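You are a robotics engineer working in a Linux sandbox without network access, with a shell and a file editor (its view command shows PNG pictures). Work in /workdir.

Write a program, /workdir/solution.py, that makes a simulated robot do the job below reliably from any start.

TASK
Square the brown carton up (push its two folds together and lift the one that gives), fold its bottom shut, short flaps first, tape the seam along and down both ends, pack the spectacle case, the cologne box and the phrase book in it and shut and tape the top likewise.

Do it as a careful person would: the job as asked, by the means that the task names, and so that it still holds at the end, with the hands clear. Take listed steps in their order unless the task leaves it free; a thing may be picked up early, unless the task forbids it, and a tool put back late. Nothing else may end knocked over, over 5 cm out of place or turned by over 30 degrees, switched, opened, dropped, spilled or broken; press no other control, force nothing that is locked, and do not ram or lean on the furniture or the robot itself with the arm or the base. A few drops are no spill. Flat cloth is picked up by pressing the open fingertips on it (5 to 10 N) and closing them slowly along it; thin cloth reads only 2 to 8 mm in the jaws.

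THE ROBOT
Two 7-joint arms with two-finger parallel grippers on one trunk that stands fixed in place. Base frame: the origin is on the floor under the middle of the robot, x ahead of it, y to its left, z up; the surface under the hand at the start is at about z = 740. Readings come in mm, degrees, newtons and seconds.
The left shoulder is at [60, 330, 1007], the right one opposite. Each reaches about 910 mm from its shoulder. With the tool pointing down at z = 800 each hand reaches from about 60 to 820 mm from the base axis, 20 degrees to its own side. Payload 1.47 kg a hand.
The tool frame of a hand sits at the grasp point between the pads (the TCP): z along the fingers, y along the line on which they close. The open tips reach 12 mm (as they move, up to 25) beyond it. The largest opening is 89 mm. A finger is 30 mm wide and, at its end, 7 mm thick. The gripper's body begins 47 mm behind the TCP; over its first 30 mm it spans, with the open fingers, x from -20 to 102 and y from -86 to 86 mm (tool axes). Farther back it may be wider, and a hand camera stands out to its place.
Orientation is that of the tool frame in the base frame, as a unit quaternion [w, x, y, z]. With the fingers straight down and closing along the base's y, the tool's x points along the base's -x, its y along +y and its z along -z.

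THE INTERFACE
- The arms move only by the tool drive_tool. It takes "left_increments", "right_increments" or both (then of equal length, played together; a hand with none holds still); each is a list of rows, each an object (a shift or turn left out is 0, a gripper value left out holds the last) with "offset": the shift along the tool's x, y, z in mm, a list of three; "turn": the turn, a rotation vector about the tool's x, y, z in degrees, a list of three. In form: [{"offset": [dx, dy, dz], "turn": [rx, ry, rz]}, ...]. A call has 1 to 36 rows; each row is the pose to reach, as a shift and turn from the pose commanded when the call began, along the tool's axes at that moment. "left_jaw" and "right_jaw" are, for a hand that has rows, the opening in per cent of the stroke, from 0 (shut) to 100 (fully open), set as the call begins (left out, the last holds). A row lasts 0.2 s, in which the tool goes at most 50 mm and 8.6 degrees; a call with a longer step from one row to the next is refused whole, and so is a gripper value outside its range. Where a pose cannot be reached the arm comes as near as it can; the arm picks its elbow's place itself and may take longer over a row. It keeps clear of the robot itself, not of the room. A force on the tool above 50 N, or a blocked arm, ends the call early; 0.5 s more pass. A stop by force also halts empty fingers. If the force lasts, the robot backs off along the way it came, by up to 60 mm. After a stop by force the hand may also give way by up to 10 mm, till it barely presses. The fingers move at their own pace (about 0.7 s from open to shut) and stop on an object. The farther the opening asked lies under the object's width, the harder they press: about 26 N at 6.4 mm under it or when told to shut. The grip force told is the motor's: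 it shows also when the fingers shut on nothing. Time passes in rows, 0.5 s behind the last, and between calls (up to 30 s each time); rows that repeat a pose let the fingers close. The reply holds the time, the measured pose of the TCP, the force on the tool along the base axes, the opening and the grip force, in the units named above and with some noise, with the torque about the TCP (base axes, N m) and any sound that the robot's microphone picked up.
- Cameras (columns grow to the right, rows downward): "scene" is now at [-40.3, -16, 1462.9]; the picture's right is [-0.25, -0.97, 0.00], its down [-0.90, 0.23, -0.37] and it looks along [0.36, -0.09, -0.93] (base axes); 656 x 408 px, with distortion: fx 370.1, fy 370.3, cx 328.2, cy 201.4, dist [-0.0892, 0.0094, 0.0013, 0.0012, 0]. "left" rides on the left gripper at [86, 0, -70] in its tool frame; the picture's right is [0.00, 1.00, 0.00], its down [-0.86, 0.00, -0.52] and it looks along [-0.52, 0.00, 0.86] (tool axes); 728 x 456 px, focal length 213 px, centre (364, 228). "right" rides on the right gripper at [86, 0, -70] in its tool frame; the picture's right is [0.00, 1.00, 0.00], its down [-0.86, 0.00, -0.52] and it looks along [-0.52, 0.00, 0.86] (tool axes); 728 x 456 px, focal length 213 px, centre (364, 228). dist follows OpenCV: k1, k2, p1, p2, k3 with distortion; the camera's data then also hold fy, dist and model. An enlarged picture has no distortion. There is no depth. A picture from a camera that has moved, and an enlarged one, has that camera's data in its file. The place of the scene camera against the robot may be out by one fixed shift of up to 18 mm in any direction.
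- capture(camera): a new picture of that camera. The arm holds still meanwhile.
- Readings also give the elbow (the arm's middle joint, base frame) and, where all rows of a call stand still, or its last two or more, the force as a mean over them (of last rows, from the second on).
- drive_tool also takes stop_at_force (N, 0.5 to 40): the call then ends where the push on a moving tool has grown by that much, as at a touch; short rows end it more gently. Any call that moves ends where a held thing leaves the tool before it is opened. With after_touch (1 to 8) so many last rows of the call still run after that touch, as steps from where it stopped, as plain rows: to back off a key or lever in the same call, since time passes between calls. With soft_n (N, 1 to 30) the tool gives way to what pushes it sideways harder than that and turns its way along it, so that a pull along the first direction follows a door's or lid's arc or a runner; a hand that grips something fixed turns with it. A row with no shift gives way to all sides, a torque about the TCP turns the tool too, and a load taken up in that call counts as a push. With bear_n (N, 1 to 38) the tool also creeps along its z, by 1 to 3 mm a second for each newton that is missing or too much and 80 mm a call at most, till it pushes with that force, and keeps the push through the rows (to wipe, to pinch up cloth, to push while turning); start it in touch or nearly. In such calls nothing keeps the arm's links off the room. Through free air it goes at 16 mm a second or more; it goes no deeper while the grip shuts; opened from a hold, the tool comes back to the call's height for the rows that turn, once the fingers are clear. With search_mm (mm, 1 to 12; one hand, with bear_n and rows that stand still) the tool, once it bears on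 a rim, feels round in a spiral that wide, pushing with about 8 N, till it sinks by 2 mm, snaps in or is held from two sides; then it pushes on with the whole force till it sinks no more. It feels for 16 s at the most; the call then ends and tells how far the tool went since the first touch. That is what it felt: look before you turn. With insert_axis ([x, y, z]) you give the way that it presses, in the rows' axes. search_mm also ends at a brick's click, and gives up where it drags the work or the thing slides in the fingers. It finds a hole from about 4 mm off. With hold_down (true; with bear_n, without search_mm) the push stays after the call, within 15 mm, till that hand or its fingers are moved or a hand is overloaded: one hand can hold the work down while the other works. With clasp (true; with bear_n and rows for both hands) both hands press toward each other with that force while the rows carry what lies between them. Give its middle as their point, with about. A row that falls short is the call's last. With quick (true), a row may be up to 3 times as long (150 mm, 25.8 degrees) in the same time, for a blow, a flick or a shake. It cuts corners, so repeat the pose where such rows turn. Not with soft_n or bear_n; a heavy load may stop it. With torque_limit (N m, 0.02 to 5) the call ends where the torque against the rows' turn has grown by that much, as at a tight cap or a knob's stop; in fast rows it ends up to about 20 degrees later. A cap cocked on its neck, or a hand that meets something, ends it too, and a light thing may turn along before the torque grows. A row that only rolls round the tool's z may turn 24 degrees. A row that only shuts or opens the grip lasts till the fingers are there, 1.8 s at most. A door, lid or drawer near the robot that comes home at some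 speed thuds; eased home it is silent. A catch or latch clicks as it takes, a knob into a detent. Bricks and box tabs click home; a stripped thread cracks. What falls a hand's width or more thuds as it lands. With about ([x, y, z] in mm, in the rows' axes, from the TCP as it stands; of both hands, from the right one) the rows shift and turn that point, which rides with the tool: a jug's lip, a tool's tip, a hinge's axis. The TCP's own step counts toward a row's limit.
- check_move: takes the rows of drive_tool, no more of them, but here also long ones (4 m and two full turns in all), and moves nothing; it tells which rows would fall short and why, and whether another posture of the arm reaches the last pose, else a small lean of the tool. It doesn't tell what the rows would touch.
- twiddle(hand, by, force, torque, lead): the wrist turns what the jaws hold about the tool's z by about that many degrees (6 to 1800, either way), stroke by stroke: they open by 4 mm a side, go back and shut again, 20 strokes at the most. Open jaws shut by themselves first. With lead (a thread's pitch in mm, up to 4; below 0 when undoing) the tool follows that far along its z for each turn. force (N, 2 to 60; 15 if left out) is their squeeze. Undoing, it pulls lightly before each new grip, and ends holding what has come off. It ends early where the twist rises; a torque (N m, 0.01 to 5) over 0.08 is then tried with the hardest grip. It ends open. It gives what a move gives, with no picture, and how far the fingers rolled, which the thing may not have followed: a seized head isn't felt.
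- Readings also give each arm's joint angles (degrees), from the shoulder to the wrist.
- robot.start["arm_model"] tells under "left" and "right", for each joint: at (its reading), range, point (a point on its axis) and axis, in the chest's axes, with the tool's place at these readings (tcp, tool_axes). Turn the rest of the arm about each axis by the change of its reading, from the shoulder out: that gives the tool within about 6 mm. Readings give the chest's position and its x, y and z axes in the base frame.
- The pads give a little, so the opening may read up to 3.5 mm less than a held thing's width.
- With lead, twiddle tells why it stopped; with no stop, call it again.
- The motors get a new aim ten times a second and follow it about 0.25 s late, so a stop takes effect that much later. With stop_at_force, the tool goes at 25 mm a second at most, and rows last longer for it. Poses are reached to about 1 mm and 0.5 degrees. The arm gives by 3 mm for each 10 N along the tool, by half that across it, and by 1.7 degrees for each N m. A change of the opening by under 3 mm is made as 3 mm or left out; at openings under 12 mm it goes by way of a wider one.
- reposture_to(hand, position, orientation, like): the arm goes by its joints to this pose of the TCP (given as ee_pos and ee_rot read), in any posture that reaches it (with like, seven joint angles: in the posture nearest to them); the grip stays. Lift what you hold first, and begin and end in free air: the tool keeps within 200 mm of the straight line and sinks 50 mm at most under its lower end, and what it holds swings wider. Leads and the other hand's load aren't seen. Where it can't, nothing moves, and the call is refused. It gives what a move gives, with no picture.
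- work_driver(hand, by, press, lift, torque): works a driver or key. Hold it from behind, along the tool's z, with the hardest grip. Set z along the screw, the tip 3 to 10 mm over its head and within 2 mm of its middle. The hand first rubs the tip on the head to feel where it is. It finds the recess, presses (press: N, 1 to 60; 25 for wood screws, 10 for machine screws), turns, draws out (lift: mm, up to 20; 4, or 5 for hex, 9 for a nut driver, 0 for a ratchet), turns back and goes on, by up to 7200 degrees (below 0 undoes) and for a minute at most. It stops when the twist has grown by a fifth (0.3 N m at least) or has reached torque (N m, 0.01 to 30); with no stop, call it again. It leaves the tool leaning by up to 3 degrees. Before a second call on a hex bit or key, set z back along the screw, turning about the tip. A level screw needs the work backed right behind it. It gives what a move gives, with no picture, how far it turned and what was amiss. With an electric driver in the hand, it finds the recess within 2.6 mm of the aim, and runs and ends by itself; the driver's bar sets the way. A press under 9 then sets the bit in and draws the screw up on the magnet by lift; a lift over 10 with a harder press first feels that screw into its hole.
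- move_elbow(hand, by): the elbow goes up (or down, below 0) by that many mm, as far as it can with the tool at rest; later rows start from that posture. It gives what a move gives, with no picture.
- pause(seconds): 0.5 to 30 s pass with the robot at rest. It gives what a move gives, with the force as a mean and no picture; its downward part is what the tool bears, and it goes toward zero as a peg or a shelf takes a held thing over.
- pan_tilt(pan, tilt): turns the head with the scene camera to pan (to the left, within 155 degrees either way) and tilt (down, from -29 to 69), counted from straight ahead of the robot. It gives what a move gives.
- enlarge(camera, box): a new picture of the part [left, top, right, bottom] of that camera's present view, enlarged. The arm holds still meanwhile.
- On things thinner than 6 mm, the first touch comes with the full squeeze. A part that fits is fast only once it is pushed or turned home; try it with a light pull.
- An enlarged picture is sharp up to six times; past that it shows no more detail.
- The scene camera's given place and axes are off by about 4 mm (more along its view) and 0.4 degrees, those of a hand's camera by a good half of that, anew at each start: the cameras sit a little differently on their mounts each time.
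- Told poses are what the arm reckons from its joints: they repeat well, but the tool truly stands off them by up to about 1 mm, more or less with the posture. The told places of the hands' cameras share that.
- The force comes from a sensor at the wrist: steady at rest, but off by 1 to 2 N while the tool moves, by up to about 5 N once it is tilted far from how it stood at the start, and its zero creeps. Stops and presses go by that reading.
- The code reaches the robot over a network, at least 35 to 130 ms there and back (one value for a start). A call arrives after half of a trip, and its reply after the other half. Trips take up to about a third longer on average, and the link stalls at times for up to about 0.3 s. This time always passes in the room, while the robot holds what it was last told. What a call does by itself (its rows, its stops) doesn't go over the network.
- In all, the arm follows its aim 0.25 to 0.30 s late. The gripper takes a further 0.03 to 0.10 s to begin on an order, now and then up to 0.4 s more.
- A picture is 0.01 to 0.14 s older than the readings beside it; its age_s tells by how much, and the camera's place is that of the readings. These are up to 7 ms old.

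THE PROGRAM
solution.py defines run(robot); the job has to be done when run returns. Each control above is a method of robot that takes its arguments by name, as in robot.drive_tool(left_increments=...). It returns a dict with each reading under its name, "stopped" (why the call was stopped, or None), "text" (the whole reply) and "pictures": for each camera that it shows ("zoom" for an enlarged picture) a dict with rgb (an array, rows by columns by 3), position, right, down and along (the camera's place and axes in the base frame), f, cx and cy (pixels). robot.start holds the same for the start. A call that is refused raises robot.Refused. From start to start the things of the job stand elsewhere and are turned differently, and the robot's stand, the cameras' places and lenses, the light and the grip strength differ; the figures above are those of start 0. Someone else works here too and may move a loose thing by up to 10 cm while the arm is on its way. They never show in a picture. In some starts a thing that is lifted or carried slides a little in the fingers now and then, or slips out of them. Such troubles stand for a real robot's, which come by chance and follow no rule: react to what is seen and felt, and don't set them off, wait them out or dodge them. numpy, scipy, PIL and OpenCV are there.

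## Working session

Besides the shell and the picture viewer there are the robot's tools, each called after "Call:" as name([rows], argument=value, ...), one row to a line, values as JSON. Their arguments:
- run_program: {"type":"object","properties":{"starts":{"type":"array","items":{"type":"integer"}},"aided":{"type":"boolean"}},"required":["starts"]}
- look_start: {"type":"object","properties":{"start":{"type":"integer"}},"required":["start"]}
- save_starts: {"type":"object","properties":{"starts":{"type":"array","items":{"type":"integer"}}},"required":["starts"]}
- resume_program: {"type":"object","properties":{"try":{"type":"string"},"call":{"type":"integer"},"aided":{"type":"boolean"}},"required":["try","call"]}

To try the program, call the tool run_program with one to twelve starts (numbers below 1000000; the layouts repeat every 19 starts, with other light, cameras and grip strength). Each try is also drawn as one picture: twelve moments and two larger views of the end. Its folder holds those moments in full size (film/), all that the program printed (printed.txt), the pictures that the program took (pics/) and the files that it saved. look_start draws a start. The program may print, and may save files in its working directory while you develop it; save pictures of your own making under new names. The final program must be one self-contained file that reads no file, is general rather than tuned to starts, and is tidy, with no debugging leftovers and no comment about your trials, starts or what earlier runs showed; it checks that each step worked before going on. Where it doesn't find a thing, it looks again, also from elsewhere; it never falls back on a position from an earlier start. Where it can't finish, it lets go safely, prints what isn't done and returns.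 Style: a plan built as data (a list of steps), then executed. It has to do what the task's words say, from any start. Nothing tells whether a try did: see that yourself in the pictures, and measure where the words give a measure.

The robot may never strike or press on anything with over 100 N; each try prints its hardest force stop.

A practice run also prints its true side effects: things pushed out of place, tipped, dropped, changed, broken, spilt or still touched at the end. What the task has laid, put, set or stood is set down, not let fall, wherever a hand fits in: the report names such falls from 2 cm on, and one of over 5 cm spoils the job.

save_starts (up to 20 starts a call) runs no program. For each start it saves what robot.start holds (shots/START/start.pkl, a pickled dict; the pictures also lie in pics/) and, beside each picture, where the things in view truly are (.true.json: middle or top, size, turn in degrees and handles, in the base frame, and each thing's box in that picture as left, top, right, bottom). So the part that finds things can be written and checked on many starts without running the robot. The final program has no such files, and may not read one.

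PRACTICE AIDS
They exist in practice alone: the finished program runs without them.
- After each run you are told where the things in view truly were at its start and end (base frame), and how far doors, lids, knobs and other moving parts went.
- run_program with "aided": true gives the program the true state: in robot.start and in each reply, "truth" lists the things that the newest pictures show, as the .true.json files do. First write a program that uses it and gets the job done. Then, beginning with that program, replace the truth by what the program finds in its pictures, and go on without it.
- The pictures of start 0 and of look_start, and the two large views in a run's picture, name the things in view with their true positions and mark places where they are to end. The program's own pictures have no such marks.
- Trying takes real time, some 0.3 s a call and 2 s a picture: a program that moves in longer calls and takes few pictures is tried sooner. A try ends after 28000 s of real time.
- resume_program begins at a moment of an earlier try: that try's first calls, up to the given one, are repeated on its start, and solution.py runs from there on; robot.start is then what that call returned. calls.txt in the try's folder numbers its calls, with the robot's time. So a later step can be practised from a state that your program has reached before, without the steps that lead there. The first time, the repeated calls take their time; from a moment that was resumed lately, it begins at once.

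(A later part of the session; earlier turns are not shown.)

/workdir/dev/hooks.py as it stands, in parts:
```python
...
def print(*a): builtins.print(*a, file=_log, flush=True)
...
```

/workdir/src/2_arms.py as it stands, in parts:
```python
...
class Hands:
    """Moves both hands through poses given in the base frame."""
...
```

```bash
cd /workdir; ls runs | tail -15; cat dev/build; cat dev/hooks.py; cat /tmp/t.py
```

```text
064_start113
065_start92
066_start92
067_start114
067_start115
067_start116
067_start117
067_start118
067_start119
067_start120
067_start121
067_start122
067_start123
067_start124
067_start125
#!/usr/bin/env python3
"""build [final] [truth] [v|vv] [from=RUN:STEP] [to=STEP] [extra=file]"""
import sys,glob,json,pickle,os
os.chdir('/workdir'); A=dict((a.split('=')+[1])[:2] for a in sys.argv[1:])
parts=sorted(glob.glob('src/*.py'))
s=''.join(open(p).read() for p in parts)
import re
if 'final' in A: s=re.sub(r'(?m)^ +(peek|note)\(.*\n','',s)
if 'truth' in A: s+=open('dev/truth_eyes.py').read()
if 'final' not in A:
    s+=open('dev/hooks.py').read()
    if 'v' in A or 'vv' in A: s+='VERBOSE = %d\n'%(2 if 'vv' in A else 1)
    if 'quiet' in A: s+='PEEK = 0\n'
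    first,state,model=0,None,None
    if 'from' in A:
        run,first=map(int,A['from'].split(':')); d=glob.glob(f"runs/{run:03d}_start{A.get('s','*')}")[0]; state=json.load(open(f'{d}/state{first}.json'))
        st=pickle.load(open('shots/%d/start.pkl'%(int(d.split('start')[1])%19),'rb')); model={k:st[k] for k in('arm_model','chest position','chest axes')}
        print('resume',os.path.basename(d),state['n'])
    s+=f"resume({first}, {int(A.get('to',99))}, {state!r}, {model!r})\n"
    if 'extra' in A: s+=open(A['extra']).read()
open('solution.py','w').write(s); compile(s,'solution.py','exec')

# ======================= dev hooks
import os, builtins, json, time, traceback, pickle
_log = open('log.txt', 'w'); np.set_printoptions(precision=1, suppress=True, linewidth=170)
def print(*a): builtins.print(*a, file=_log, flush=True)
_call = Hands.call; _truth = open('truth.jsonl', 'w'); Hands.n = 0; VERBOSE = False; PEEK = 1
def _state(t):
    t = {x['name'].replace('brown carton ', ''): x for x in t}; g = lambda n: str(int(t[n]['now'])) if n in t else '?'; W = ('left', 'right', 'front', 'back')
    c = t.get('brown carton')
    return f"wall {g('left wall')} {g('right wall')} B " + ' '.join(g(w + ' bottom flap') for w in W) + ' T ' + ' '.join(g(w + ' top flap') for w in W) + (f" {[int(v) for v in c['centre']]} {c['yaw']:.0f} {c['tilt']}" if c else '')
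def _logged(self, name, **k):
    try: r = _call(self, name, **k)
    except Trouble as t: print(f'   {Hands.n} REFUSED', str(t)[:200]); raise
    Hands.n += 1; Hands.moved |= name != 'capture'
    for sounds in re.findall(r'heard:(.*)', r['text']): _heard.extend(w[0] for w in re.findall(r'[a-z]+', sounds) if w in ('rip', 'snap'))
    if name == 'capture': _caps[k['camera']] += 1; _T.update({t['name'].replace('brown carton ', ''): t for t in r.get('truth') or []})
    for l in r['text'].split('\n'):
        key = l.split(':')[0]
        if not (key.startswith(('left_', 'right_', 'chest', 'head p', 'time', 'taken', 'stops so far', 'hardest press')) or 'joints allow' in key or 'cy of its own' in l or 'as was asked' in l or l in ('heard: rip', 'heard: snap') or 'tool changed' in l or l == 'every row is in reach') and l.strip(): print(f'   {Hands.n} >>', l[:170])
    if r.get('truth') and name in ('capture', 'enlarge'): _truth.write(json.dumps({'n': Hands.n, 'time': r.get('time'), 'truth': r['truth']}) + '\n'); _truth.flush()
    if name == 'reposture_to': print(f"   {Hands.n} {k['hand'][0]} q", np.array(r[k['hand'] + '_joint angles']).astype(int), *(['like', np.array(k['like']).astype(int)] if np.abs(np.array(r[k['hand'] + '_joint angles']) - k['like']).max() > 10 else []), f'fault {Arm.last:.2f}')
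    if VERBOSE and name == 'drive_tool':
        for h in SIDE:
            if h + '_increments' in k: print(f'   {Hands.n} {h[0]}', self.pose(h).p, 'F', self.force(h), 'w', self.opening(h), *([self.joints(h).astype(int)] if VERBOSE > 1 else []))
    return r
Hands.call = _logged
_plan = Hands.rank_postures
def _plan2(self, *a):
    r = _plan(self, *a); Arm.last = r[1].min(); return r
Hands.rank_postures = _plan2
_view = Eyes.view; _find = find; _T = {}; _looks = open('looks.jsonl', 'w'); _caps = dict.fromkeys(('left', 'right', 'scene'), 0)
def _view2(self, cam, hidden=()):
    if Hands.moved: _T.clear()
    Hands.moved = False; v = _view(self, cam, hidden); v.cam = cam; v.n = Hands.n; v.shot = _caps[cam]; v.reply = {k: v for k, v in self.hands.reply.items() if k.endswith(('angles', 'width', 'ee_pos', 'ee_rot'))}; v.load = self.hands.load and self.hands.load.name; return v
Eyes.view = _view2; Hands.moved = True
def _true(name, pose):
    t = _T; g = lambda n: np.array(t[n]['centre'])
    if name in ITEMS or name == 'tape gun':
        n = 'red tape gun' if name == 'tape gun' else name
        if n not in t: return None
        return (g(n) - pose.place(vec(-141.5, 50.2, 0) if name == 'tape gun' else 0 * Y))[:2], (t[n]['yaw'] - pose.yaw + 45) % 90 - 45
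    if 'brown carton' not in t: return None
    dy = t['brown carton']['yaw'] + 90 - pose.yaw
    if name == 'flat': return (g('brown carton') - pose.place(70 * Y))[:2], dy
    for a, b in (('left wall', 'right wall'), ('brown carton', 'back wall')):
        if a in t and b in t: return ((g(a) + g(b)) / 2 - pose.p)[:2], dy
def find(name, views, guess, reach):
    s = _find(name, views, guess, reach); e = _true(name, s.pose); cams = ''.join(v.cam[0] for v in views)
    print(f'   see {name} [{cams}] at', s.pose.p[:2], f'{s.pose.yaw:.1f} bend {s.bend:.0f} misfit {s.misfit:.2f} moved {guess.gap(s.pose)[0]:.0f}', *(['err', -e[0], f'{-e[1]:.1f}'] if e else []))
    _looks.write(json.dumps({'shots': [[v.cam, v.shot] for v in views], 'n': Hands.n, 'load': views[0].load, 'reply': views[0].reply, 'shape': name, 'guess': [*guess.p[:2], guess.yaw], 'reach': reach, 'true': e and [*(s.pose.p[:2] + e[0]), s.pose.yaw + e[1]]}) + '\n'); _looks.flush()
    return s
_fih = find_in_hand
def find_in_hand(name, view, tool, grip):
    s = _fih(name, view, tool, grip); o = tool.inverse() @ s.pose @ grip
    t = [t for n, t in _T.items() if n.endswith(name)]
    print(f'   inhand {name}', o.p, f'{turn_between(np.eye(3), o.R)[1]:.1f} misfit {s.misfit:.2f}', *(['true centre', tool.inverse().place(np.array(t[0]['centre']))] if t else []))
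    return s
_st = shows_tape
def shows_tape(view, carton, points):
    across = carton.place(points[:, None] + np.outer([-12, -6, 6, 12, -52, -42, 42, 52], X)); tint = view.sample(view.distance['card'] - view.distance['tape'], across)
    print('   tape', view.cam, (100 * (np.median(tint[:, :4], 1) - np.median(tint[:, 4:], 1))).astype(int)); return _st(view, carton, points)
def _inhand(job):
    load = job.hands.load
    if load:
        t = [t for t in job.hands.call('capture', camera=load.hand).get('truth') or [] if t['name'].endswith(load.name)]
        if t:
            o = job.hands.pose(load.hand).inverse().place(np.array(t[0]['centre'])); first = _held.setdefault(id(load), (o, load))[0]
            if np.linalg.norm(o - first) > 4: print('   SLID', load.name, o - first); _held[id(load)] = (o, load)
_held = {}; _heard = []; note = print
def peek(job, tag=''):
    if PEEK == 0 and tag != '':
        if tag == 'cut': print('   heard', ''.join(_heard)); _heard.clear()
        elif job.hands.load: _heard.append('|')
        return
    _inhand(job)
    r = job.hands.call('capture', camera='scene')
    if r.get('truth'): print('   peek', tag, _state(r['truth']), *(['FL', job.hands.force('left'), 'FR', job.hands.force('right'), ''.join(_heard)] if tag != '' else []))
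def _save(job, i):
    f = lambda p: [*p.p[:2], p.yaw]
    json.dump({'n': Hands.n, 'shape': job.shape, 'things': {n: f(p) for n, p in job.things.items()}, 'places': {n: f(p) for n, p in job.places.items() if n == GUN}, 'room': list(map(float, job.room)), 'carton': f(job.carton)}, open(f'state{i}.json', 'w'))
def _traced(f):
    def g():
        try: return f()
        except (Trouble, ValueError): print('   at', [f'{f.name}:{f.lineno}' for f in traceback.extract_tb(__import__('sys').exc_info()[2])][1:], 'call', Hands.n); raise
    return g
_carry_out = carry_out; _make_plan = make_plan; SPAN = [0, 99]
def make_plan(job):
    plan = [s._replace(actions=[_traced(a) for a in s.actions], check=s.check and _traced(s.check)) for s in _make_plan(job)]
    job.recover = _traced(job.recover); job.titles = [s.title for s in plan]; _save(job, SPAN[0])
    return plan[SPAN[0]:SPAN[1]] + [Step('extra', [partial(f, job)]) for f in EXTRA]
EXTRA = []
def carry_out(job, step):
    i = job.titles.index(step.title, getattr(job, 'at', SPAN[0])) if step.title in job.titles else 98; job.at = i
    print(f'== {i} {step.title} call {Hands.n} t {job.hands.reply["time"]:.0f}')
    ok = _carry_out(job, step); peek(job); _save(job, i + 1)
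    if i == 0: print('   room', np.array(job.room))
    return ok
def resume(first, last, state, model):
    SPAN[:] = first, last; init = Job.__init__
    def f(self, robot):
        robot.start = {**robot.start, **model} if state else robot.start
        if 'left_ee_pos' not in robot.start: robot.start = {**robot.start, **robot.pause(seconds=.5)}
        init(self, robot)
        if state:
            Hands.n = state['n']; self.things = {n: on_table(*v) for n, v in state['things'].items()}; self.room = Room(*state['room'])
            self.places = {n: on_table(*v) for n, v in state.get('places', {}).items()}; self.carton = on_table(*state['carton']); self.shape = state.get('shape'); self.site = self.carton
    Job.__init__ = f
exec(open('/workdir/dev/offline.py').read())
def ways_for(carton,middle):
    top = middle + LONG_HINGE + HALF_BOARD
    seam, low = top + ROLLER, top - TAIL
    way_in = [carrying_gun(-AT_WALL - 60, top + 85), carrying_gun(AT_WALL + 35, top + 85), taping(AT_WALL + 40, top, 0)]
    way_out = [taping(-AT_WALL - 20, low + 10, 36), taping(-AT_WALL - 20, top, 30), way_in[0]]
    aside, hover = astride_seam(top + 58, 45).moved(-100 * X), astride_seam(top + 58, -55)
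    ways = in_turn({'right': way_in, 'left': [aside] * 3}, {'left': [hover, astride_seam(top, -55)]},
                       {'right': [taping(AT_WALL + 12, low, 0), taping(AT_WALL, seam, 0), taping(80, seam, 0)]},
                       {'left': [hover, aside]}, {'right': [taping(20, seam, 33), taping(-80, seam, 55)]},
                       {'left': [astride_seam(top + 50, 62), astride_seam(top, 62)]},
                       {'right': [taping(-AT_WALL, seam, 55), taping(-AT_WALL, low, 55)] + way_out})
    return {h:[carton@p for p in w] for h,w in ways.items()}
for c in (on_table(359.8,-289.7,-1.8),on_table(378,-250,-1.8)):
    h=fake_hands(); h.load=Load('right',GUN,TAPING_GRIP,22)
    rows=h.rows_from_aloft(ways_for(c,BOTTOM_UP)); n=len(rows['left']); picks=np.unique(np.linspace(0,n-1,36).round().astype(int)); print(n)
    q={'left':vec(43,-55,19,159,3,17,14)[None],'right':vec(-29,-24,4,100,2,105,-23)[None]}
    for i in range(n):
        L={}
        for s in SIDE: q[s],m=h.arms[s].solve(q[s],rows[s][i],8); L[s]=h.arms[s].skeleton(q[s])[0]
        g=np.linalg.norm(L['left'][:,None]-L['right'],axis=2); k=np.unravel_index(g.argmin(),g.shape)
        if 16<=np.searchsorted(picks,i)<=31: print(i,'row',np.searchsorted(picks,i)+1 if i in picks else '-',c.inverse().place(rows['left'][i].p).round(),c.inverse().place(rows['right'][i].p).round(),f'link gap {g.min():.0f}',tuple(map(int,k)),f"hand gap {hand_gap(rows['left'][i],STROKE,rows['right'][i],22):.0f}",q['left'][0].astype(int),q['right'][0].astype(int))
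    break
```

```bash
cd /workdir; ls runs/067_start118; grep -n "" runs/067_start118/log.txt | sed -n 1,400p | cut -c1-220 | tail -120
```

```text
calls.txt
film
film.png
log.txt
looks.jsonl
pics
printed.txt
solution.py
state0.json
state1.json
state2.json
state3.json
state4.json
state5.json
truth.jsonl
145:   355 >> left hand would fall short: row 28 (row 28: the arm would meet the other arm; short by 43.0 mm and 0.0 degrees; another posture of the arm reaches the last pose)
146:   356 l q [ 44 -54  17 159   0  17  16] fault 0.08
147:   357 >> left hand would fall short: row 28 (row 28: the arm would meet the other arm; short by 43.0 mm and 0.0 degrees; another posture of the arm reaches the last pose)
148:   358 l q [ 54 -52   5 158 -26  19  35] fault 0.08
149:   359 >> left hand would fall short: row 28 (row 28: the arm would meet the other arm; short by 43.0 mm and 0.0 degrees; another posture of the arm reaches the last pose)
150:   360 l q [ 71 -52  -7 155 -50  27  53] fault 0.12
151:   361 >> left hand would fall short: row 28 (row 28: the arm would meet the other arm; short by 43.0 mm and 0.0 degrees; another posture of the arm reaches the last pose)
152:   362 l q [102 -59 -25 152 -74  50  68] fault 0.16
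153:   363 >> left hand would fall short: row 28 (row 28: the arm would meet the other arm; short by 43.0 mm and 0.0 degrees; another posture of the arm reaches the last pose)
154:   at ['lay_strip:1440', 'enter:1042', 'begin:512'] call 363
155:Could not tape the bottom: the left arm has no posture for it.
156:   364 r q [-58   5  -1  81  44  97 -93] fault 0.63
157:   inhand tape gun [ 2.4  0.3 -3.9] -1.8 misfit 0.03 true centre [ 34.7 -17.   41.4]
158:seated at -0.19273173435067292
159:   375 l q [ 38 -67 -35 118 -37 118   3] like [ 79 -89 -22 112 -47 148  36] fault 0.14
160:   379 r q [-60 -38   5 123   3  94 -55] fault 0.09
161:   see bottom folded [s] at [ 364.3 -302.3] -1.4 bend 4 misfit 0.03 moved 1 err [  3.8 -12.3] 0.6
162:   see tape gun [s] at [ 630.9 -572.8] 37.0 bend 2 misfit 0.03 moved 23
163:   see spectacle case [s] at [384.5  49.6] 19.3 bend 0 misfit 0.03 moved 1 err [ 2.5 -6.4] 0.3
164:   see cologne box [s] at [ 500.8 -112.7] -10.1 bend 0 misfit 0.02 moved 1 err [  9.8 -10.7] -0.1
165:   see phrase book [s] at [565.1 -10.3] -0.4 bend 0 misfit 0.02 moved 0 err [ 4.1 -7.3] -1.4
166:   see tape gun [s] at [ 632.3 -572.3] 37.1 bend 2 misfit 0.03 moved 23
167:   see tape gun [s] at [ 630.7 -572.3] 37.5 bend 0 misfit 0.02 moved 22
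168:   389 l q [ 40 -19  -3 118  27  63 117] fault 0.16
169:   390 r q [-53  -7   5 100  23 110  47] fault 0.10
170:   see bottom taped [lr] at [ 360.1 -290.8] -1.0 bend -0 misfit 0.06 moved 12 err [-0.4 -0.8] 1.0
171:   tape left [ 1  0  0  7  1 -2 -5  0 -2]
172:   397 l q [-42 -38  -5 123  -3  94 -46] fault 0.17
173:   401 r q [ -55    6   -5   92   45   89 -101] fault 0.64
174:   see tape gun [r] at [ 626.8 -551. ] 38.2 bend 4 misfit 0.02 moved 22 err [1.6 1.8] 0.2
175:   see tape gun [r] at [ 627.4 -551.4] 38.1 bend 5 misfit 0.02 moved 1 err [2.1 1.8] 0.1
176:   inhand tape gun [ 0.6  0.  -3.1] 0.7 misfit 0.03 true centre [ 35.3 -16.6  40.3]
177:   415 r q [-29 -23   4  99   2 104 -23] fault 0.15
178:   416 l q [ 43 -54  18 159   0  17  17] fault 0.23
179:   417 >> left hand would fall short: row 28 (row 28: the arm would meet the other arm; short by 43.0 mm and 0.0 degrees; another posture of the arm reaches the last pose)
180:   418 l q [ 44 -54  17 159   0  17  16] fault 0.08
181:   419 >> left hand would fall short: row 28 (row 28: the arm would meet the other arm; short by 43.0 mm and 0.0 degrees; another posture of the arm reaches the last pose)
182:   420 l q [ 55 -52   5 158 -27  19  36] fault 0.08
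183:   421 >> left hand would fall short: row 28 (row 28: the arm would meet the other arm; short by 43.0 mm and 0.0 degrees; another posture of the arm reaches the last pose)
184:   422 l q [ 71 -51  -8 155 -51  27  53] fault 0.12
185:   423 >> left hand would fall short: row 28 (row 28: the arm would meet the other arm; short by 43.0 mm and 0.0 degrees; another posture of the arm reaches the last pose)
186:   424 l q [102 -59 -26 152 -74  49  67] fault 0.16
187:   425 >> left hand would fall short: row 28 (row 28: the arm would meet the other arm; short by 43.0 mm and 0.0 degrees; another posture of the arm reaches the last pose)
188:   at ['lay_strip:1440', 'enter:1042', 'begin:512'] call 425
189:Could not tape the bottom: the left arm has no posture for it.
190:   426 r q [-58   5  -1  82  44  97 -93] fault 0.63
191:   inhand tape gun [ 2.   0.1 -3.5] -1.3 misfit 0.03 true centre [ 34.4 -17.2  41.5]
192:seated at 1.554671735967986
193:   437 l q [ 38 -67 -35 118 -37 118   3] like [ 79 -89 -22 112 -47 148  36] fault 0.14
194:   441 r q [-60 -39   5 123   3  94 -55] fault 0.09
195:   see bottom folded [s] at [ 364.2 -303.3] -1.2 bend 3 misfit 0.03 moved 1 err [  3.7 -13.3] 0.8
196:   see tape gun [s] at [ 631.2 -570.7] 37.4 bend -0 misfit 0.03 moved 20
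197:   see spectacle case [s] at [384.3  50.5] 19.5 bend 0 misfit 0.03 moved 1 err [ 2.3 -5.5] 0.5
198:   see cologne box [s] at [ 500.9 -111.9] -9.7 bend 0 misfit 0.02 moved 1 err [ 9.9 -9.9] 0.3
199:   see phrase book [s] at [566.1 -10.1] 1.0 bend 0 misfit 0.02 moved 1 err [ 5.1 -7.1] 0.0
200:   see tape gun [s] at [ 631.1 -568.6] 38.1 bend 0 misfit 0.03 moved 18
201:   see tape gun [s] at [ 630.5 -572.4] 37.5 bend -0 misfit 0.03 moved 21
202:   451 l q [ 40 -19  -3 118  27  63 117] fault 0.16
203:   452 r q [-55  -7   6  99  23 110  46] fault 0.10
204:   see bottom taped [lr] at [ 360.3 -290.8] -1.6 bend 1 misfit 0.06 moved 13 err [-0.2 -0.8] 0.4
205:   tape left [ 0  0 -1  1  1  1 -8  1  0]
206:   459 l q [-42 -38  -5 123  -3  95 -46] fault 0.17
207:   463 r q [ -56    6   -3   92   44   89 -101] fault 0.64
208:   see tape gun [r] at [ 626.  -549.9] 38.5 bend 3 misfit 0.02 moved 23 err [1.  1.4] 0.5
209:   see tape gun [r] at [ 627.2 -551.8] 37.8 bend -0 misfit 0.03 moved 2 err [1.6 1. ] -0.2
210:   inhand tape gun [ 1.5  0.4 -4.6] 0.3 misfit 0.03 true centre [ 35.5 -17.8  39.3]
211:   477 r q [-29 -24   4  99   2 104 -23] fault 0.15
212:   478 l q [ 43 -54  18 159   0  17  17] fault 0.24
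213:   479 >> left hand would fall short: row 28 (row 28: the arm would meet the other arm; short by 43.0 mm and 0.0 degrees; another posture of the arm reaches the last pose)
214:   480 l q [ 43 -54  18 159   0  17  17] fault 0.08
215:   481 >> left hand would fall short: row 28 (row 28: the arm would meet the other arm; short by 43.0 mm and 0.0 degrees; another posture of the arm reaches the last pose)
216:   482 l q [ 54 -52   6 158 -26  19  36] fault 0.08
217:   483 >> left hand would fall short: row 28 (row 28: the arm would meet the other arm; short by 43.0 mm and 0.0 degrees; another posture of the arm reaches the last pose)
218:   484 l q [ 71 -52  -8 155 -51  28  54] fault 0.12
219:   485 >> left hand would fall short: row 28 (row 28: the arm would meet the other arm; short by 43.0 mm and 0.0 degrees; another posture of the arm reaches the last pose)
220:   486 l q [102 -59 -25 152 -74  50  67] fault 0.16
221:   487 >> left hand would fall short: row 28 (row 28: the arm would meet the other arm; short by 43.0 mm and 0.0 degrees; another posture of the arm reaches the last pose)
222:   at ['lay_strip:1440', 'enter:1042', 'begin:512'] call 487
223:Could not tape the bottom: the left arm has no posture for it.
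224:   488 r q [-60   4   0  82  44  96 -94] fault 0.63
225:   inhand tape gun [ 1.9  0.4 -4. ] -1.9 misfit 0.03 true centre [ 35.  -16.7  41.2]
226:seated at -0.7264112989751084
227:   499 l q [ 38 -67 -35 118 -37 118   3] like [ 79 -89 -22 112 -47 148  36] fault 0.14
228:   503 r q [-60 -38   5 123   3  95 -55] fault 0.09
229:   see bottom folded [s] at [ 364.2 -302.6] -1.5 bend 3 misfit 0.03 moved 1 err [  3.7 -12.6] 0.5
230:   see tape gun [s] at [ 630.6 -570.5] 37.1 bend 0 misfit 0.03 moved 19
231:   see spectacle case [s] at [384.7  48.9] 19.2 bend 0 misfit 0.03 moved 2 err [ 2.7 -7.1] 0.2
232:   see cologne box [s] at [ 500.5 -111.9] -8.6 bend -0 misfit 0.02 moved 0 err [ 9.5 -9.9] 1.4
233:   see phrase book [s] at [565.6 -10.7] -0.3 bend -0 misfit 0.02 moved 1 err [ 4.6 -7.7] -1.3
234:   see tape gun [s] at [ 632.5 -574.7] 35.8 bend 0 misfit 0.03 moved 23
235:   see tape gun [s] at [ 629.5 -571.7] 37.1 bend 0 misfit 0.02 moved 20
236:   513 l q [ 41 -19  -4 118  27  63 117] fault 0.16
237:   514 r q [-54  -7   6 100  23 110  46] fault 0.10
238:   see bottom taped [lr] at [ 359.7 -290.7] -1.3 bend 0 misfit 0.05 moved 13 err [-0.8 -0.7] 0.7
239:   tape left [ 0  1  0  6  5  3 -4  0  5]
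240:   521 l q [-32 -39 -11 123  -7  95 -41] fault 0.17
241:   525 r q [ -55    5   -4   93   44   88 -101] fault 0.64
242:   see tape gun [r] at [ 625.8 -550.4] 37.9 bend 0 misfit 0.02 moved 22 err [1.2 1.4] 0.9
243:   see tape gun [r] at [ 625.5 -550.3] 38.0 bend -0 misfit 0.02 moved 0 err [1.  1.2] 1.0
244:   inhand tape gun [ 1.9  1.  -3.9] 0.5 misfit 0.03 true centre [ 36.3 -15.9  39.8]
245:   539 r q [-29 -24   4  99   2 104 -23] fault 0.15
246:   540 l q [ 44 -54  17 159   0  17  17] fault 0.23
247:   541 >> left hand would fall short: row 28 (row 28: the arm would meet the other arm; short by 43.0 mm and 0.0 degrees; another posture of the arm reaches the last pose)
248:   542 l q [ 44 -54  17 159   0  17  16] fault 0.08
249:   543 >> left hand would fall short: row 28 (row 28: the arm would meet the other arm; short by 43.0 mm and 0.0 degrees; another posture of the arm reaches the last pose)
250:   544 l q [ 55 -52   5 158 -26  19  36] fault 0.08
251:   545 >> left hand would fall short: row 28 (row 28: the arm would meet the other arm; short by 43.0 mm and 0.0 degrees; another posture of the arm reaches the last pose)
252:   546 l q [ 71 -52  -8 155 -50  28  53] fault 0.12
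253:   547 >> left hand would fall short: row 28 (row 28: the arm would meet the other arm; short by 43.0 mm and 0.0 degrees; another posture of the arm reaches the last pose)
254:   548 l q [102 -59 -26 152 -74  50  67] fault 0.16
255:   549 >> left hand would fall short: row 28 (row 28: the arm would meet the other arm; short by 43.0 mm and 0.0 degrees; another posture of the arm reaches the last pose)
256:   at ['lay_strip:1440', 'enter:1042', 'begin:512'] call 549
257:Could not tape the bottom: the left arm has no posture for it.
258:   peek  wall 87 87 B 94 96 52 53 T 0 0 0 ? [289, -284, 859] -92 90
259:   552 r q [-56   4  -3  82  45  97 -93] fault 0.63
260:   inhand tape gun [ 2.5  0.5 -4.1] -1.2 misfit 0.03 true centre [ 35.3 -17.3  40.5]
261:seated at 0.07222572594412213
262:   563 l q [ 38 -67 -35 118 -37 118   2] like [ 79 -89 -22 112 -47 148  36] fault 0.14
263:   567 r q [-56 -38   3 123   1  95 -53] fault 0.09
264:Not done: tape the bottom; leave the tape gun in its place; lay it on its side; stand it top up; spread the top flaps; pack the spectacle case; pack the cologne box; pack the phrase book; fold the top shut; tape the 
```

```bash
cd /workdir; python3 /tmp/t.py; grep -n "fall short" runs/067_start118/log.txt | cut -c1-260 | awk '{$2="";print}' | cut -d' ' -f3- | sort | uniq -c; cat dev/offline.py | head -60
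```

```text
46
20 row - [ -2. -53. 188.] [  3. 195. 366.] link gap 163 (10, 15) hand gap 107 [-71 -46 129 103 -11  -9  51] [-20  24  58  80  10 120  46]
21 row 17 [ -2. -53. 188.] [  3. 167. 322.] link gap 139 (10, 15) hand gap 87 [-71 -46 129 103 -11  -9  51] [-27  20  58  90   9 115  38]
22 row 18 [ -2. -53. 188.] [  3. 155. 378.] link gap 165 (10, 15) hand gap 85 [-71 -46 129 103 -11  -9  51] [-27  20  59  81  10 124  41]
23 row 19 [ -2. -53. 188.] [  3. 114. 378.] link gap 160 (12, 15) hand gap 69 [-71 -46 129 103 -11  -9  51] [-34  15  59  85   9 126  33]
24 row 20 [ -2. -53. 246.] [  3. 114. 378.] link gap 136 (12, 15) hand gap 49 [-71 -39 129 102 -14  -2  48] [-34  15  59  85   9 126  33]
25 row - [-35. -20. 246.] [  3. 114. 378.] link gap 131 (16, 15) hand gap 51 [-57 -36 118 113 -14  -5  51] [-34  15  59  85   9 126  33]
26 row 21 [-68.  13. 246.] [  3. 114. 378.] link gap 123 (16, 15) hand gap 64 [-43 -35 107 123 -14  -7  53] [-34  15  59  85   9 126  33]
27 row 22 [-102.   47.  246.] [  3. 114. 378.] link gap 131 (16, 15) hand gap 76 [-28 -35  96 132 -13  -8  54] [-34  15  59  85   9 126  33]
28 row 23 [-102.   47.  246.] [  3.  56. 373.] link gap 120 (16, 15) hand gap 66 [-28 -35  96 132 -13  -8  54] [-48   8  59  91  13 125  13]
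29 row - [-102.   47.  246.] [  3.  -1. 369.] link gap 135 (16, 15) hand gap 76 [-28 -35  96 132 -13  -8  54] [-58   7  56  94  14 127  -3]
30 row 24 [-102.   47.  246.] [  3. -59. 364.] link gap 169 (16, 15) hand gap 114 [-28 -35  96 132 -13  -8  54] [-63  11  53  93  12 129 -15]
31 row 25 [-102.   47.  246.] [   3. -113.  350.] link gap 208 (14, 0) hand gap 157 [-28 -35  96 132 -13  -8  54] [-66  17  50  90   9 131 -23]
32 row 26 [-102.   47.  246.] [   3. -168.  336.] link gap 208 (14, 0) hand gap 194 [-28 -35  96 132 -13  -8  54] [-68  26  48  84   5 134 -29]
33 row 27 [-102.   47.  246.] [   3. -222.  321.] link gap 208 (14, 0) hand gap 231 [-28 -35  96 132 -13  -8  54] [-68  36  46  75   1 140 -33]
34 row - [-52.  55. 242.] [   3. -222.  321.] link gap 250 (13, 0) hand gap 218 [-39 -32 101 131 -16 -13  51] [-68  36  46  75   1 140 -33]
35 row 28 [ -2.  64. 238.] [   3. -222.  321.] link gap 292 (13, 0) hand gap 217 [-53 -30 108 128 -19 -16  49] [-68  36  46  75   1 140 -33]
36 row 29 [ -2.  64. 188.] [   3. -222.  321.] link gap 289 (12, 0) hand gap 239 [-58 -38 113 129 -16 -23  52] [-68  36  46  75   1 140 -33]
37 row 30 [ -2.  64. 188.] [   3. -263.  321.] link gap 289 (12, 0) hand gap 274 [-58 -38 113 129 -16 -23  52] [-66  42  45  64  -4 145 -35]
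38 row - [ -2.  64. 188.] [   3. -263.  265.] link gap 289 (12, 0) hand gap 254 [-58 -38 113 129 -16 -23  52] [-68  44  45  72  -6 137 -38]
39 row 31 [ -2.  64. 188.] [   3. -246.  290.] link gap 289 (12, 0) hand gap 245 [-58 -38 113 129 -16 -23  52] [-68  36  46  77  -7 134 -33]
40 row 32 [ -2.  64. 188.] [   3. -229.  314.] link gap 289 (12, 0) hand gap 238 [-58 -38 113 129 -16 -23  52] [-67  29  47  80  -7 133 -29]
      5 >> left hand would fall short: row 22 (row 22: the arm would meet the other arm; short by 10.0 mm and 0.0 degrees; another posture of the arm reaches the last pose)
     25 >> left hand would fall short: row 28 (row 28: the arm would meet the other arm; short by 43.0 mm and 0.0 degrees; another posture of the arm reaches the last pose)
import glob,pickle,sys,json,time
exec(''.join(open(p).read() for p in sorted(glob.glob('/workdir/src/*.py'))))
sys.path.insert(0,'/workdir/dev')
from pic import load
from PIL import Image
np.set_printoptions(precision=1,suppress=True,linewidth=170)
START=pickle.load(open('/workdir/shots/0/start.pkl','rb'))
class FakeRobot: start=START
def fake_hands(reply=None):
    h=Hands(FakeRobot); h.reply={**START,**(reply or {})}; h.aim={k:h.pose(k) for k in SIDE}; return h
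def set_joints(h,hand,q):
    p,R,_,_=h.arms[hand].forward(np.array(q,float)[None]); x,y,z,w=Rotation.from_matrix(R[0]).as_quat()
    h.reply={**h.reply,hand+'_joint angles':list(q),hand+'_ee_pos':p[0],hand+'_ee_rot':[w,x,y,z]}; h.aim[hand]=h.pose(hand)
HOME={'left':vec(-42,-38,-5,123,-3,94,-46),'right':vec(6,-50,-30,121,-23,103,-19)}
def draw(view,rgb,name,s,colours=None):
    ev=view.evidence(colours or SHAPES[name].colour); im=np.stack([np.clip(-ev,0,1)*120+ev.clip(0,1)*255,ev.clip(0,1)*255,np.clip(-ev,0,1)*160],2)*.5+np.clip(view.light*1.3,0,255)[...,None]*.5
    im=im.astype(np.uint8).copy()
    if s is not None:
        m=view.mask([s.pose.place(p) for p in SHAPES[name].parts(s.bend)]); cv2.drawContours(im,cv2.findContours(m,cv2.RETR_LIST,cv2.CHAIN_APPROX_NONE)[0],-1,(0,255,255),1)
    return im
def tile(ims,cols,w,out='/tmp/s.png'):
    ims=[cv2.resize(i,(w,int(w*456/728)),interpolation=cv2.INTER_AREA) for i in ims]
    while len(ims)%cols: ims.append(ims[0]*0)
    Image.fromarray(np.vstack([np.hstack(ims[i:i+cols]) for i in range(0,len(ims),cols)])).save(out)
def hand_boxes(w):
    t=tip_reach(w); h=w/2; k=float(np.interp(w,[0,55,64,88.7],[52,75,78.5,86]))
    B=[]
    for s in(-1,1):
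        B+=[(-15,15,*sorted((s*h,s*(h+7))),t-9,t),(-15,15,*sorted((s*h,s*(h+13))),t-43,t-9),(-20,20,*sorted((s*h*.7,s*(h+13+k)/2)),t-60,t-43),(-20,20,*sorted((s*20,s*k)),t-85,t-58)]
    return np.array(B+[(-38,38,-52,52,-110,-47),(-42,42,-42,42,-280,-110),(70,106,-15,15,-97,-65),(38,80,-10,10,-125,-95),(-57,-32,-17,17,-120,-80)],float)
def hand_points(w):
    return np.vstack([np.stack(np.meshgrid(*[np.linspace(b[2*i],b[2*i+1],max(2,int((b[2*i+1]-b[2*i])/14)+1)) for i in range(3)]),-1).reshape(-1,3) for b in hand_boxes(w)])
def box_dist(P,B):
    c=(B[:,0::2]+B[:,1::2])/2; h=(B[:,1::2]-B[:,0::2])/2; d=np.abs(P[:,None]-c)-h
    return (np.linalg.norm(np.maximum(d,0),axis=2)+np.minimum(d.max(2),0)).min(1)
def hand_gap(a,wa,b,wb): return box_dist((b.inverse()@a).place(hand_points(wa)),hand_boxes(wb)).min()
```

```bash
cd /workdir; grep -h "fall short" runs/0[56]*/log.txt | sed 's/^ *[0-9]* >> //' | cut -c1-150 | sed 's/short by.*//' | sort | uniq -c | sort -rn | head -30; grep -l "fall short" runs/0[56]*/log.txt | tr '\n' ' '
```

```text
     30 left hand would fall short: row 27, 28, 29, 30, 31, 32, 33 (row 27: joint 7 at its end (1 is at the shoulder); 
     25 left hand would fall short: row 28 (row 28: the arm would meet the other arm; 
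     19 left hand would fall short: row 9, 10, 11, 12, 13, 14, 15, 16, 17, 18, 19, 20, 21 (row 9: the arm is stretched; 
     17 right hand would fall short: row 6, 20, 21, 22, 23, 24, 25, 26, 27, 28, 29 (row 6: the arm would meet the other arm; 
     15 right hand would fall short: row 9, 10, 11, 12 (row 9: the arm is stretched; 
     10 right hand would fall short: row 8, 20, 21, 22, 23, 24, 25, 26, 27, 28, 29 (row 8: the arm would meet the other arm; 
     10 right hand would fall short: row 13 (row 13: the arm is stretched; 
     10 left hand would fall short: row 8, 9, 10, 11, 12, 13, 14, 15, 16, 17, 18, 19, 20, 21 (row 8: the arm would meet the other arm; 
      8 right hand would fall short: row 7, 8, 9, 10 (row 7: the arm would meet the robot's body; 
      5 right hand would fall short: row 9, 10, 11, 12 (row 9: joint 7 at its end (1 is at the shoulder); 
      5 right hand would fall short: row 8, 9 (row 8: joint 2, 4 at its end (1 is at the shoulder); 
      5 right hand would fall short: row 8 (row 8: joint 2, 4 at its end (1 is at the shoulder); 
      5 left hand would fall short: row 22 (row 22: the arm would meet the other arm; 
      4 right hand would fall short: row 9, 10, 11, 12, 13 (row 9: the arm is stretched; 
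      4 right hand would fall short: row 5, 6, 7, 8, 9, 10, 11 (row 5: the arm would meet the robot's body; 
      4 right hand would fall short: row 4, 6, 7, 8, 9, 10 (row 4: the arm would meet the robot's body; 
      2 right hand would fall short: row 7, 20, 21, 22, 23, 24, 25, 26, 27, 28, 29 (row 7: the arm would meet the other arm; 
      2 right hand would fall short: row 5, 7, 8, 9, 10 (row 5: the arm would meet the robot's body; 
      1 right hand would fall short: row 9, 10, 11, 12, 13 (row 9: joint 7 at its end (1 is at the shoulder); 
      1 right hand would fall short: row 6, 18, 20, 21, 22, 23, 24, 25, 26, 27, 28, 29 (row 6: the arm would meet the other arm; 
      1 right hand would fall short: row 4, 6, 7, 8, 9 (row 4: the arm would meet the robot's body; 
      1 right hand would fall short: row 4, 5, 6, 7, 8, 9, 10, 11 (row 4: the arm would meet the robot's body; 
      1 left hand would fall short: row 7, 8, 9, 10, 11, 12, 13, 14, 15, 16, 17, 18, 19, 20, 21 (row 7: the arm would meet the other arm; 
runs/053_start56/log.txt runs/054_start73/log.txt runs/054_start74/log.txt runs/060_start81/log.txt runs/060_start86/log.txt runs/061_start93/log.txt runs/067_start118/log.txt 
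```

```bash
cd /workdir; cat > dev/x_118.py <<'E'

_fs = Hands.falling_short
def _fs2(self, rows):
    r = _fs(self, rows); print('   falling short', r); return []
Hands.falling_short = _fs2
E
dev/build v quiet from=67:4 s=118 to=5 extra=dev/x_118.py
```

```text
resume 067_start118 213
```

Call:
resume_program(try="067_start118", call=213, aided=true)

```text
start 118: the program ran to its end; ended at 1165 s after 448 calls; force stops 0; side effects: none; picture: runs/068_start118/film.png
truly, at the start (base frame, mm): brown carton middle [440.0, -253.0, 742.0], turned -77.0 degrees; spectacle case middle [382.0, 56.0, 757.0], turned 19.0 degrees; brown carton inside top [399.0, -262.0, 813.0], turned -77.0 degrees; cologne box middle [426.0, -73.0, 758.0], turned 81.0 degrees; phrase book middle [561.0, -3.0, 753.0], turned 91.0 degrees; brown carton back wall middle [472.0, -389.0, 751.0], turned to 178.0 degrees (shut 90.0, open 0.0); red tape gun middle [481.0, -596.0, 769.0], turned 34.0 degrees; brown carton back top flap middle [554.0, -369.0, 751.0], turned to 0.0 degrees (shut 90.0, open 0.0); brown carton back bottom flap middle [391.0, -408.0, 751.0], turned to 0.0 degrees (shut 90.0, open 0.0); brown carton front top flap middle [521.0, -233.0, 742.0], turned to 0.0 degrees (shut 90.0, open 0.0); brown carton front bottom flap middle [358.0, -272.0, 742.0], turned to 0.0 degrees (shut 90.0, open 0.0); brown carton left wall middle [431.0, -218.0, 748.0], turned to 2.0 degrees (shut 90.0, open 0.0); carton leaflet middle [775.0, -338.0, 873.0], turned -89.0 degrees; brown carton left top flap middle [509.0, -200.0, 748.0], turned to 0.0 degrees (shut 90.0, open 0.0); brown carton left bottom flap middle [354.0, -237.0, 748.0], turned to 0.0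 degrees (shut 90.0, open 0.0); grey paperback book middle [730.0, 270.0, 1055.0], turned -84.0 degrees
truly, at the end (base frame, mm): brown carton middle [287.0, -297.0, 859.0], turned -91.0 degrees; spectacle case middle [382.0, 56.0, 757.0], turned 19.0 degrees; brown carton inside top [359.0, -298.0, 901.0], turned -91.0 degrees; cologne box middle [491.0, -102.0, 758.0], turned 80.0 degrees; phrase book middle [561.0, -3.0, 753.0], turned 91.0 degrees; brown carton right bottom flap middle [359.0, -372.0, 899.0], turned to 96.6 degrees (shut 90.0, open 0.0); brown carton left bottom flap middle [358.0, -230.0, 901.0], turned to 94.3 degrees (shut 90.0, open 0.0); brown carton right wall middle [357.0, -408.0, 859.0], turned to 87.2 degrees (shut 90.0, open 0.0); brown carton left wall middle [361.0, -194.0, 859.0], turned to 87.2 degrees (shut 90.0, open 0.0); brown carton back bottom flap middle [395.0, -305.0, 907.0], turned to 90.5 degrees (shut 90.0, open 0.0); brown carton front bottom flap middle [323.0, -297.0, 907.0], turned to 90.4 degrees (shut 90.0, open 0.0); brown carton back wall middle [430.0, -305.0, 859.0], turned to 92.8 degrees (shut 90.0, open 0.0); brown carton right top flap middle [357.0, -408.0, 779.0], turned to 0.0 degrees (shut 90.0, open 0.0); brown carton left top flap middle [361.0, -194.0, 779.0], turned to 0.0 degrees (shut 90.0, open 0.0); red tape gun middle [484.0, -601.0, 769.0], turned 38.0 degrees; brown carton back top flap middle [430.0, -305.0, 775.0], turned to 0.7 degrees (shut 90.0, open 0.0)
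truly, parts that move: brown carton back wall turns from 90 (shut) to 0 (open) degrees: 178 at the start, 52.9 to 178 on the way, 92.8 at the end; brown carton back top flap turns from 90 (shut) to 0 (open) degrees: 0 at the start, -0.1 to 1.7 on the way, 0.7 at the end; brown carton back bottom flap turns from 90 (shut) to 0 (open) degrees: 0 at the start, 0 to 90.5 on the way, 90.5 at the end; brown carton front top flap turns from 90 (shut) to 0 (open) degrees: 0 at the start, -1.4 to 1.3 on the way, 0.1 at the end; brown carton front bottom flap turns from 90 (shut) to 0 (open) degrees: 0 at the start, 0 to 90.5 on the way, 90.4 at the end; brown carton left wall turns from 90 (shut) to 0 (open) degrees: 2 at the start, 2 to 127.1 on the way, 87.2 at the end; brown carton left top flap turns from 90 (shut) to 0 (open) degrees: 0 at the start, 0 to 0 on the way, 0 at the end; brown carton left bottom flap turns from 90 (shut) to 0 (open) degrees: 0 at the start, 0 to 162.3 on the way, 94.3 at the end
```

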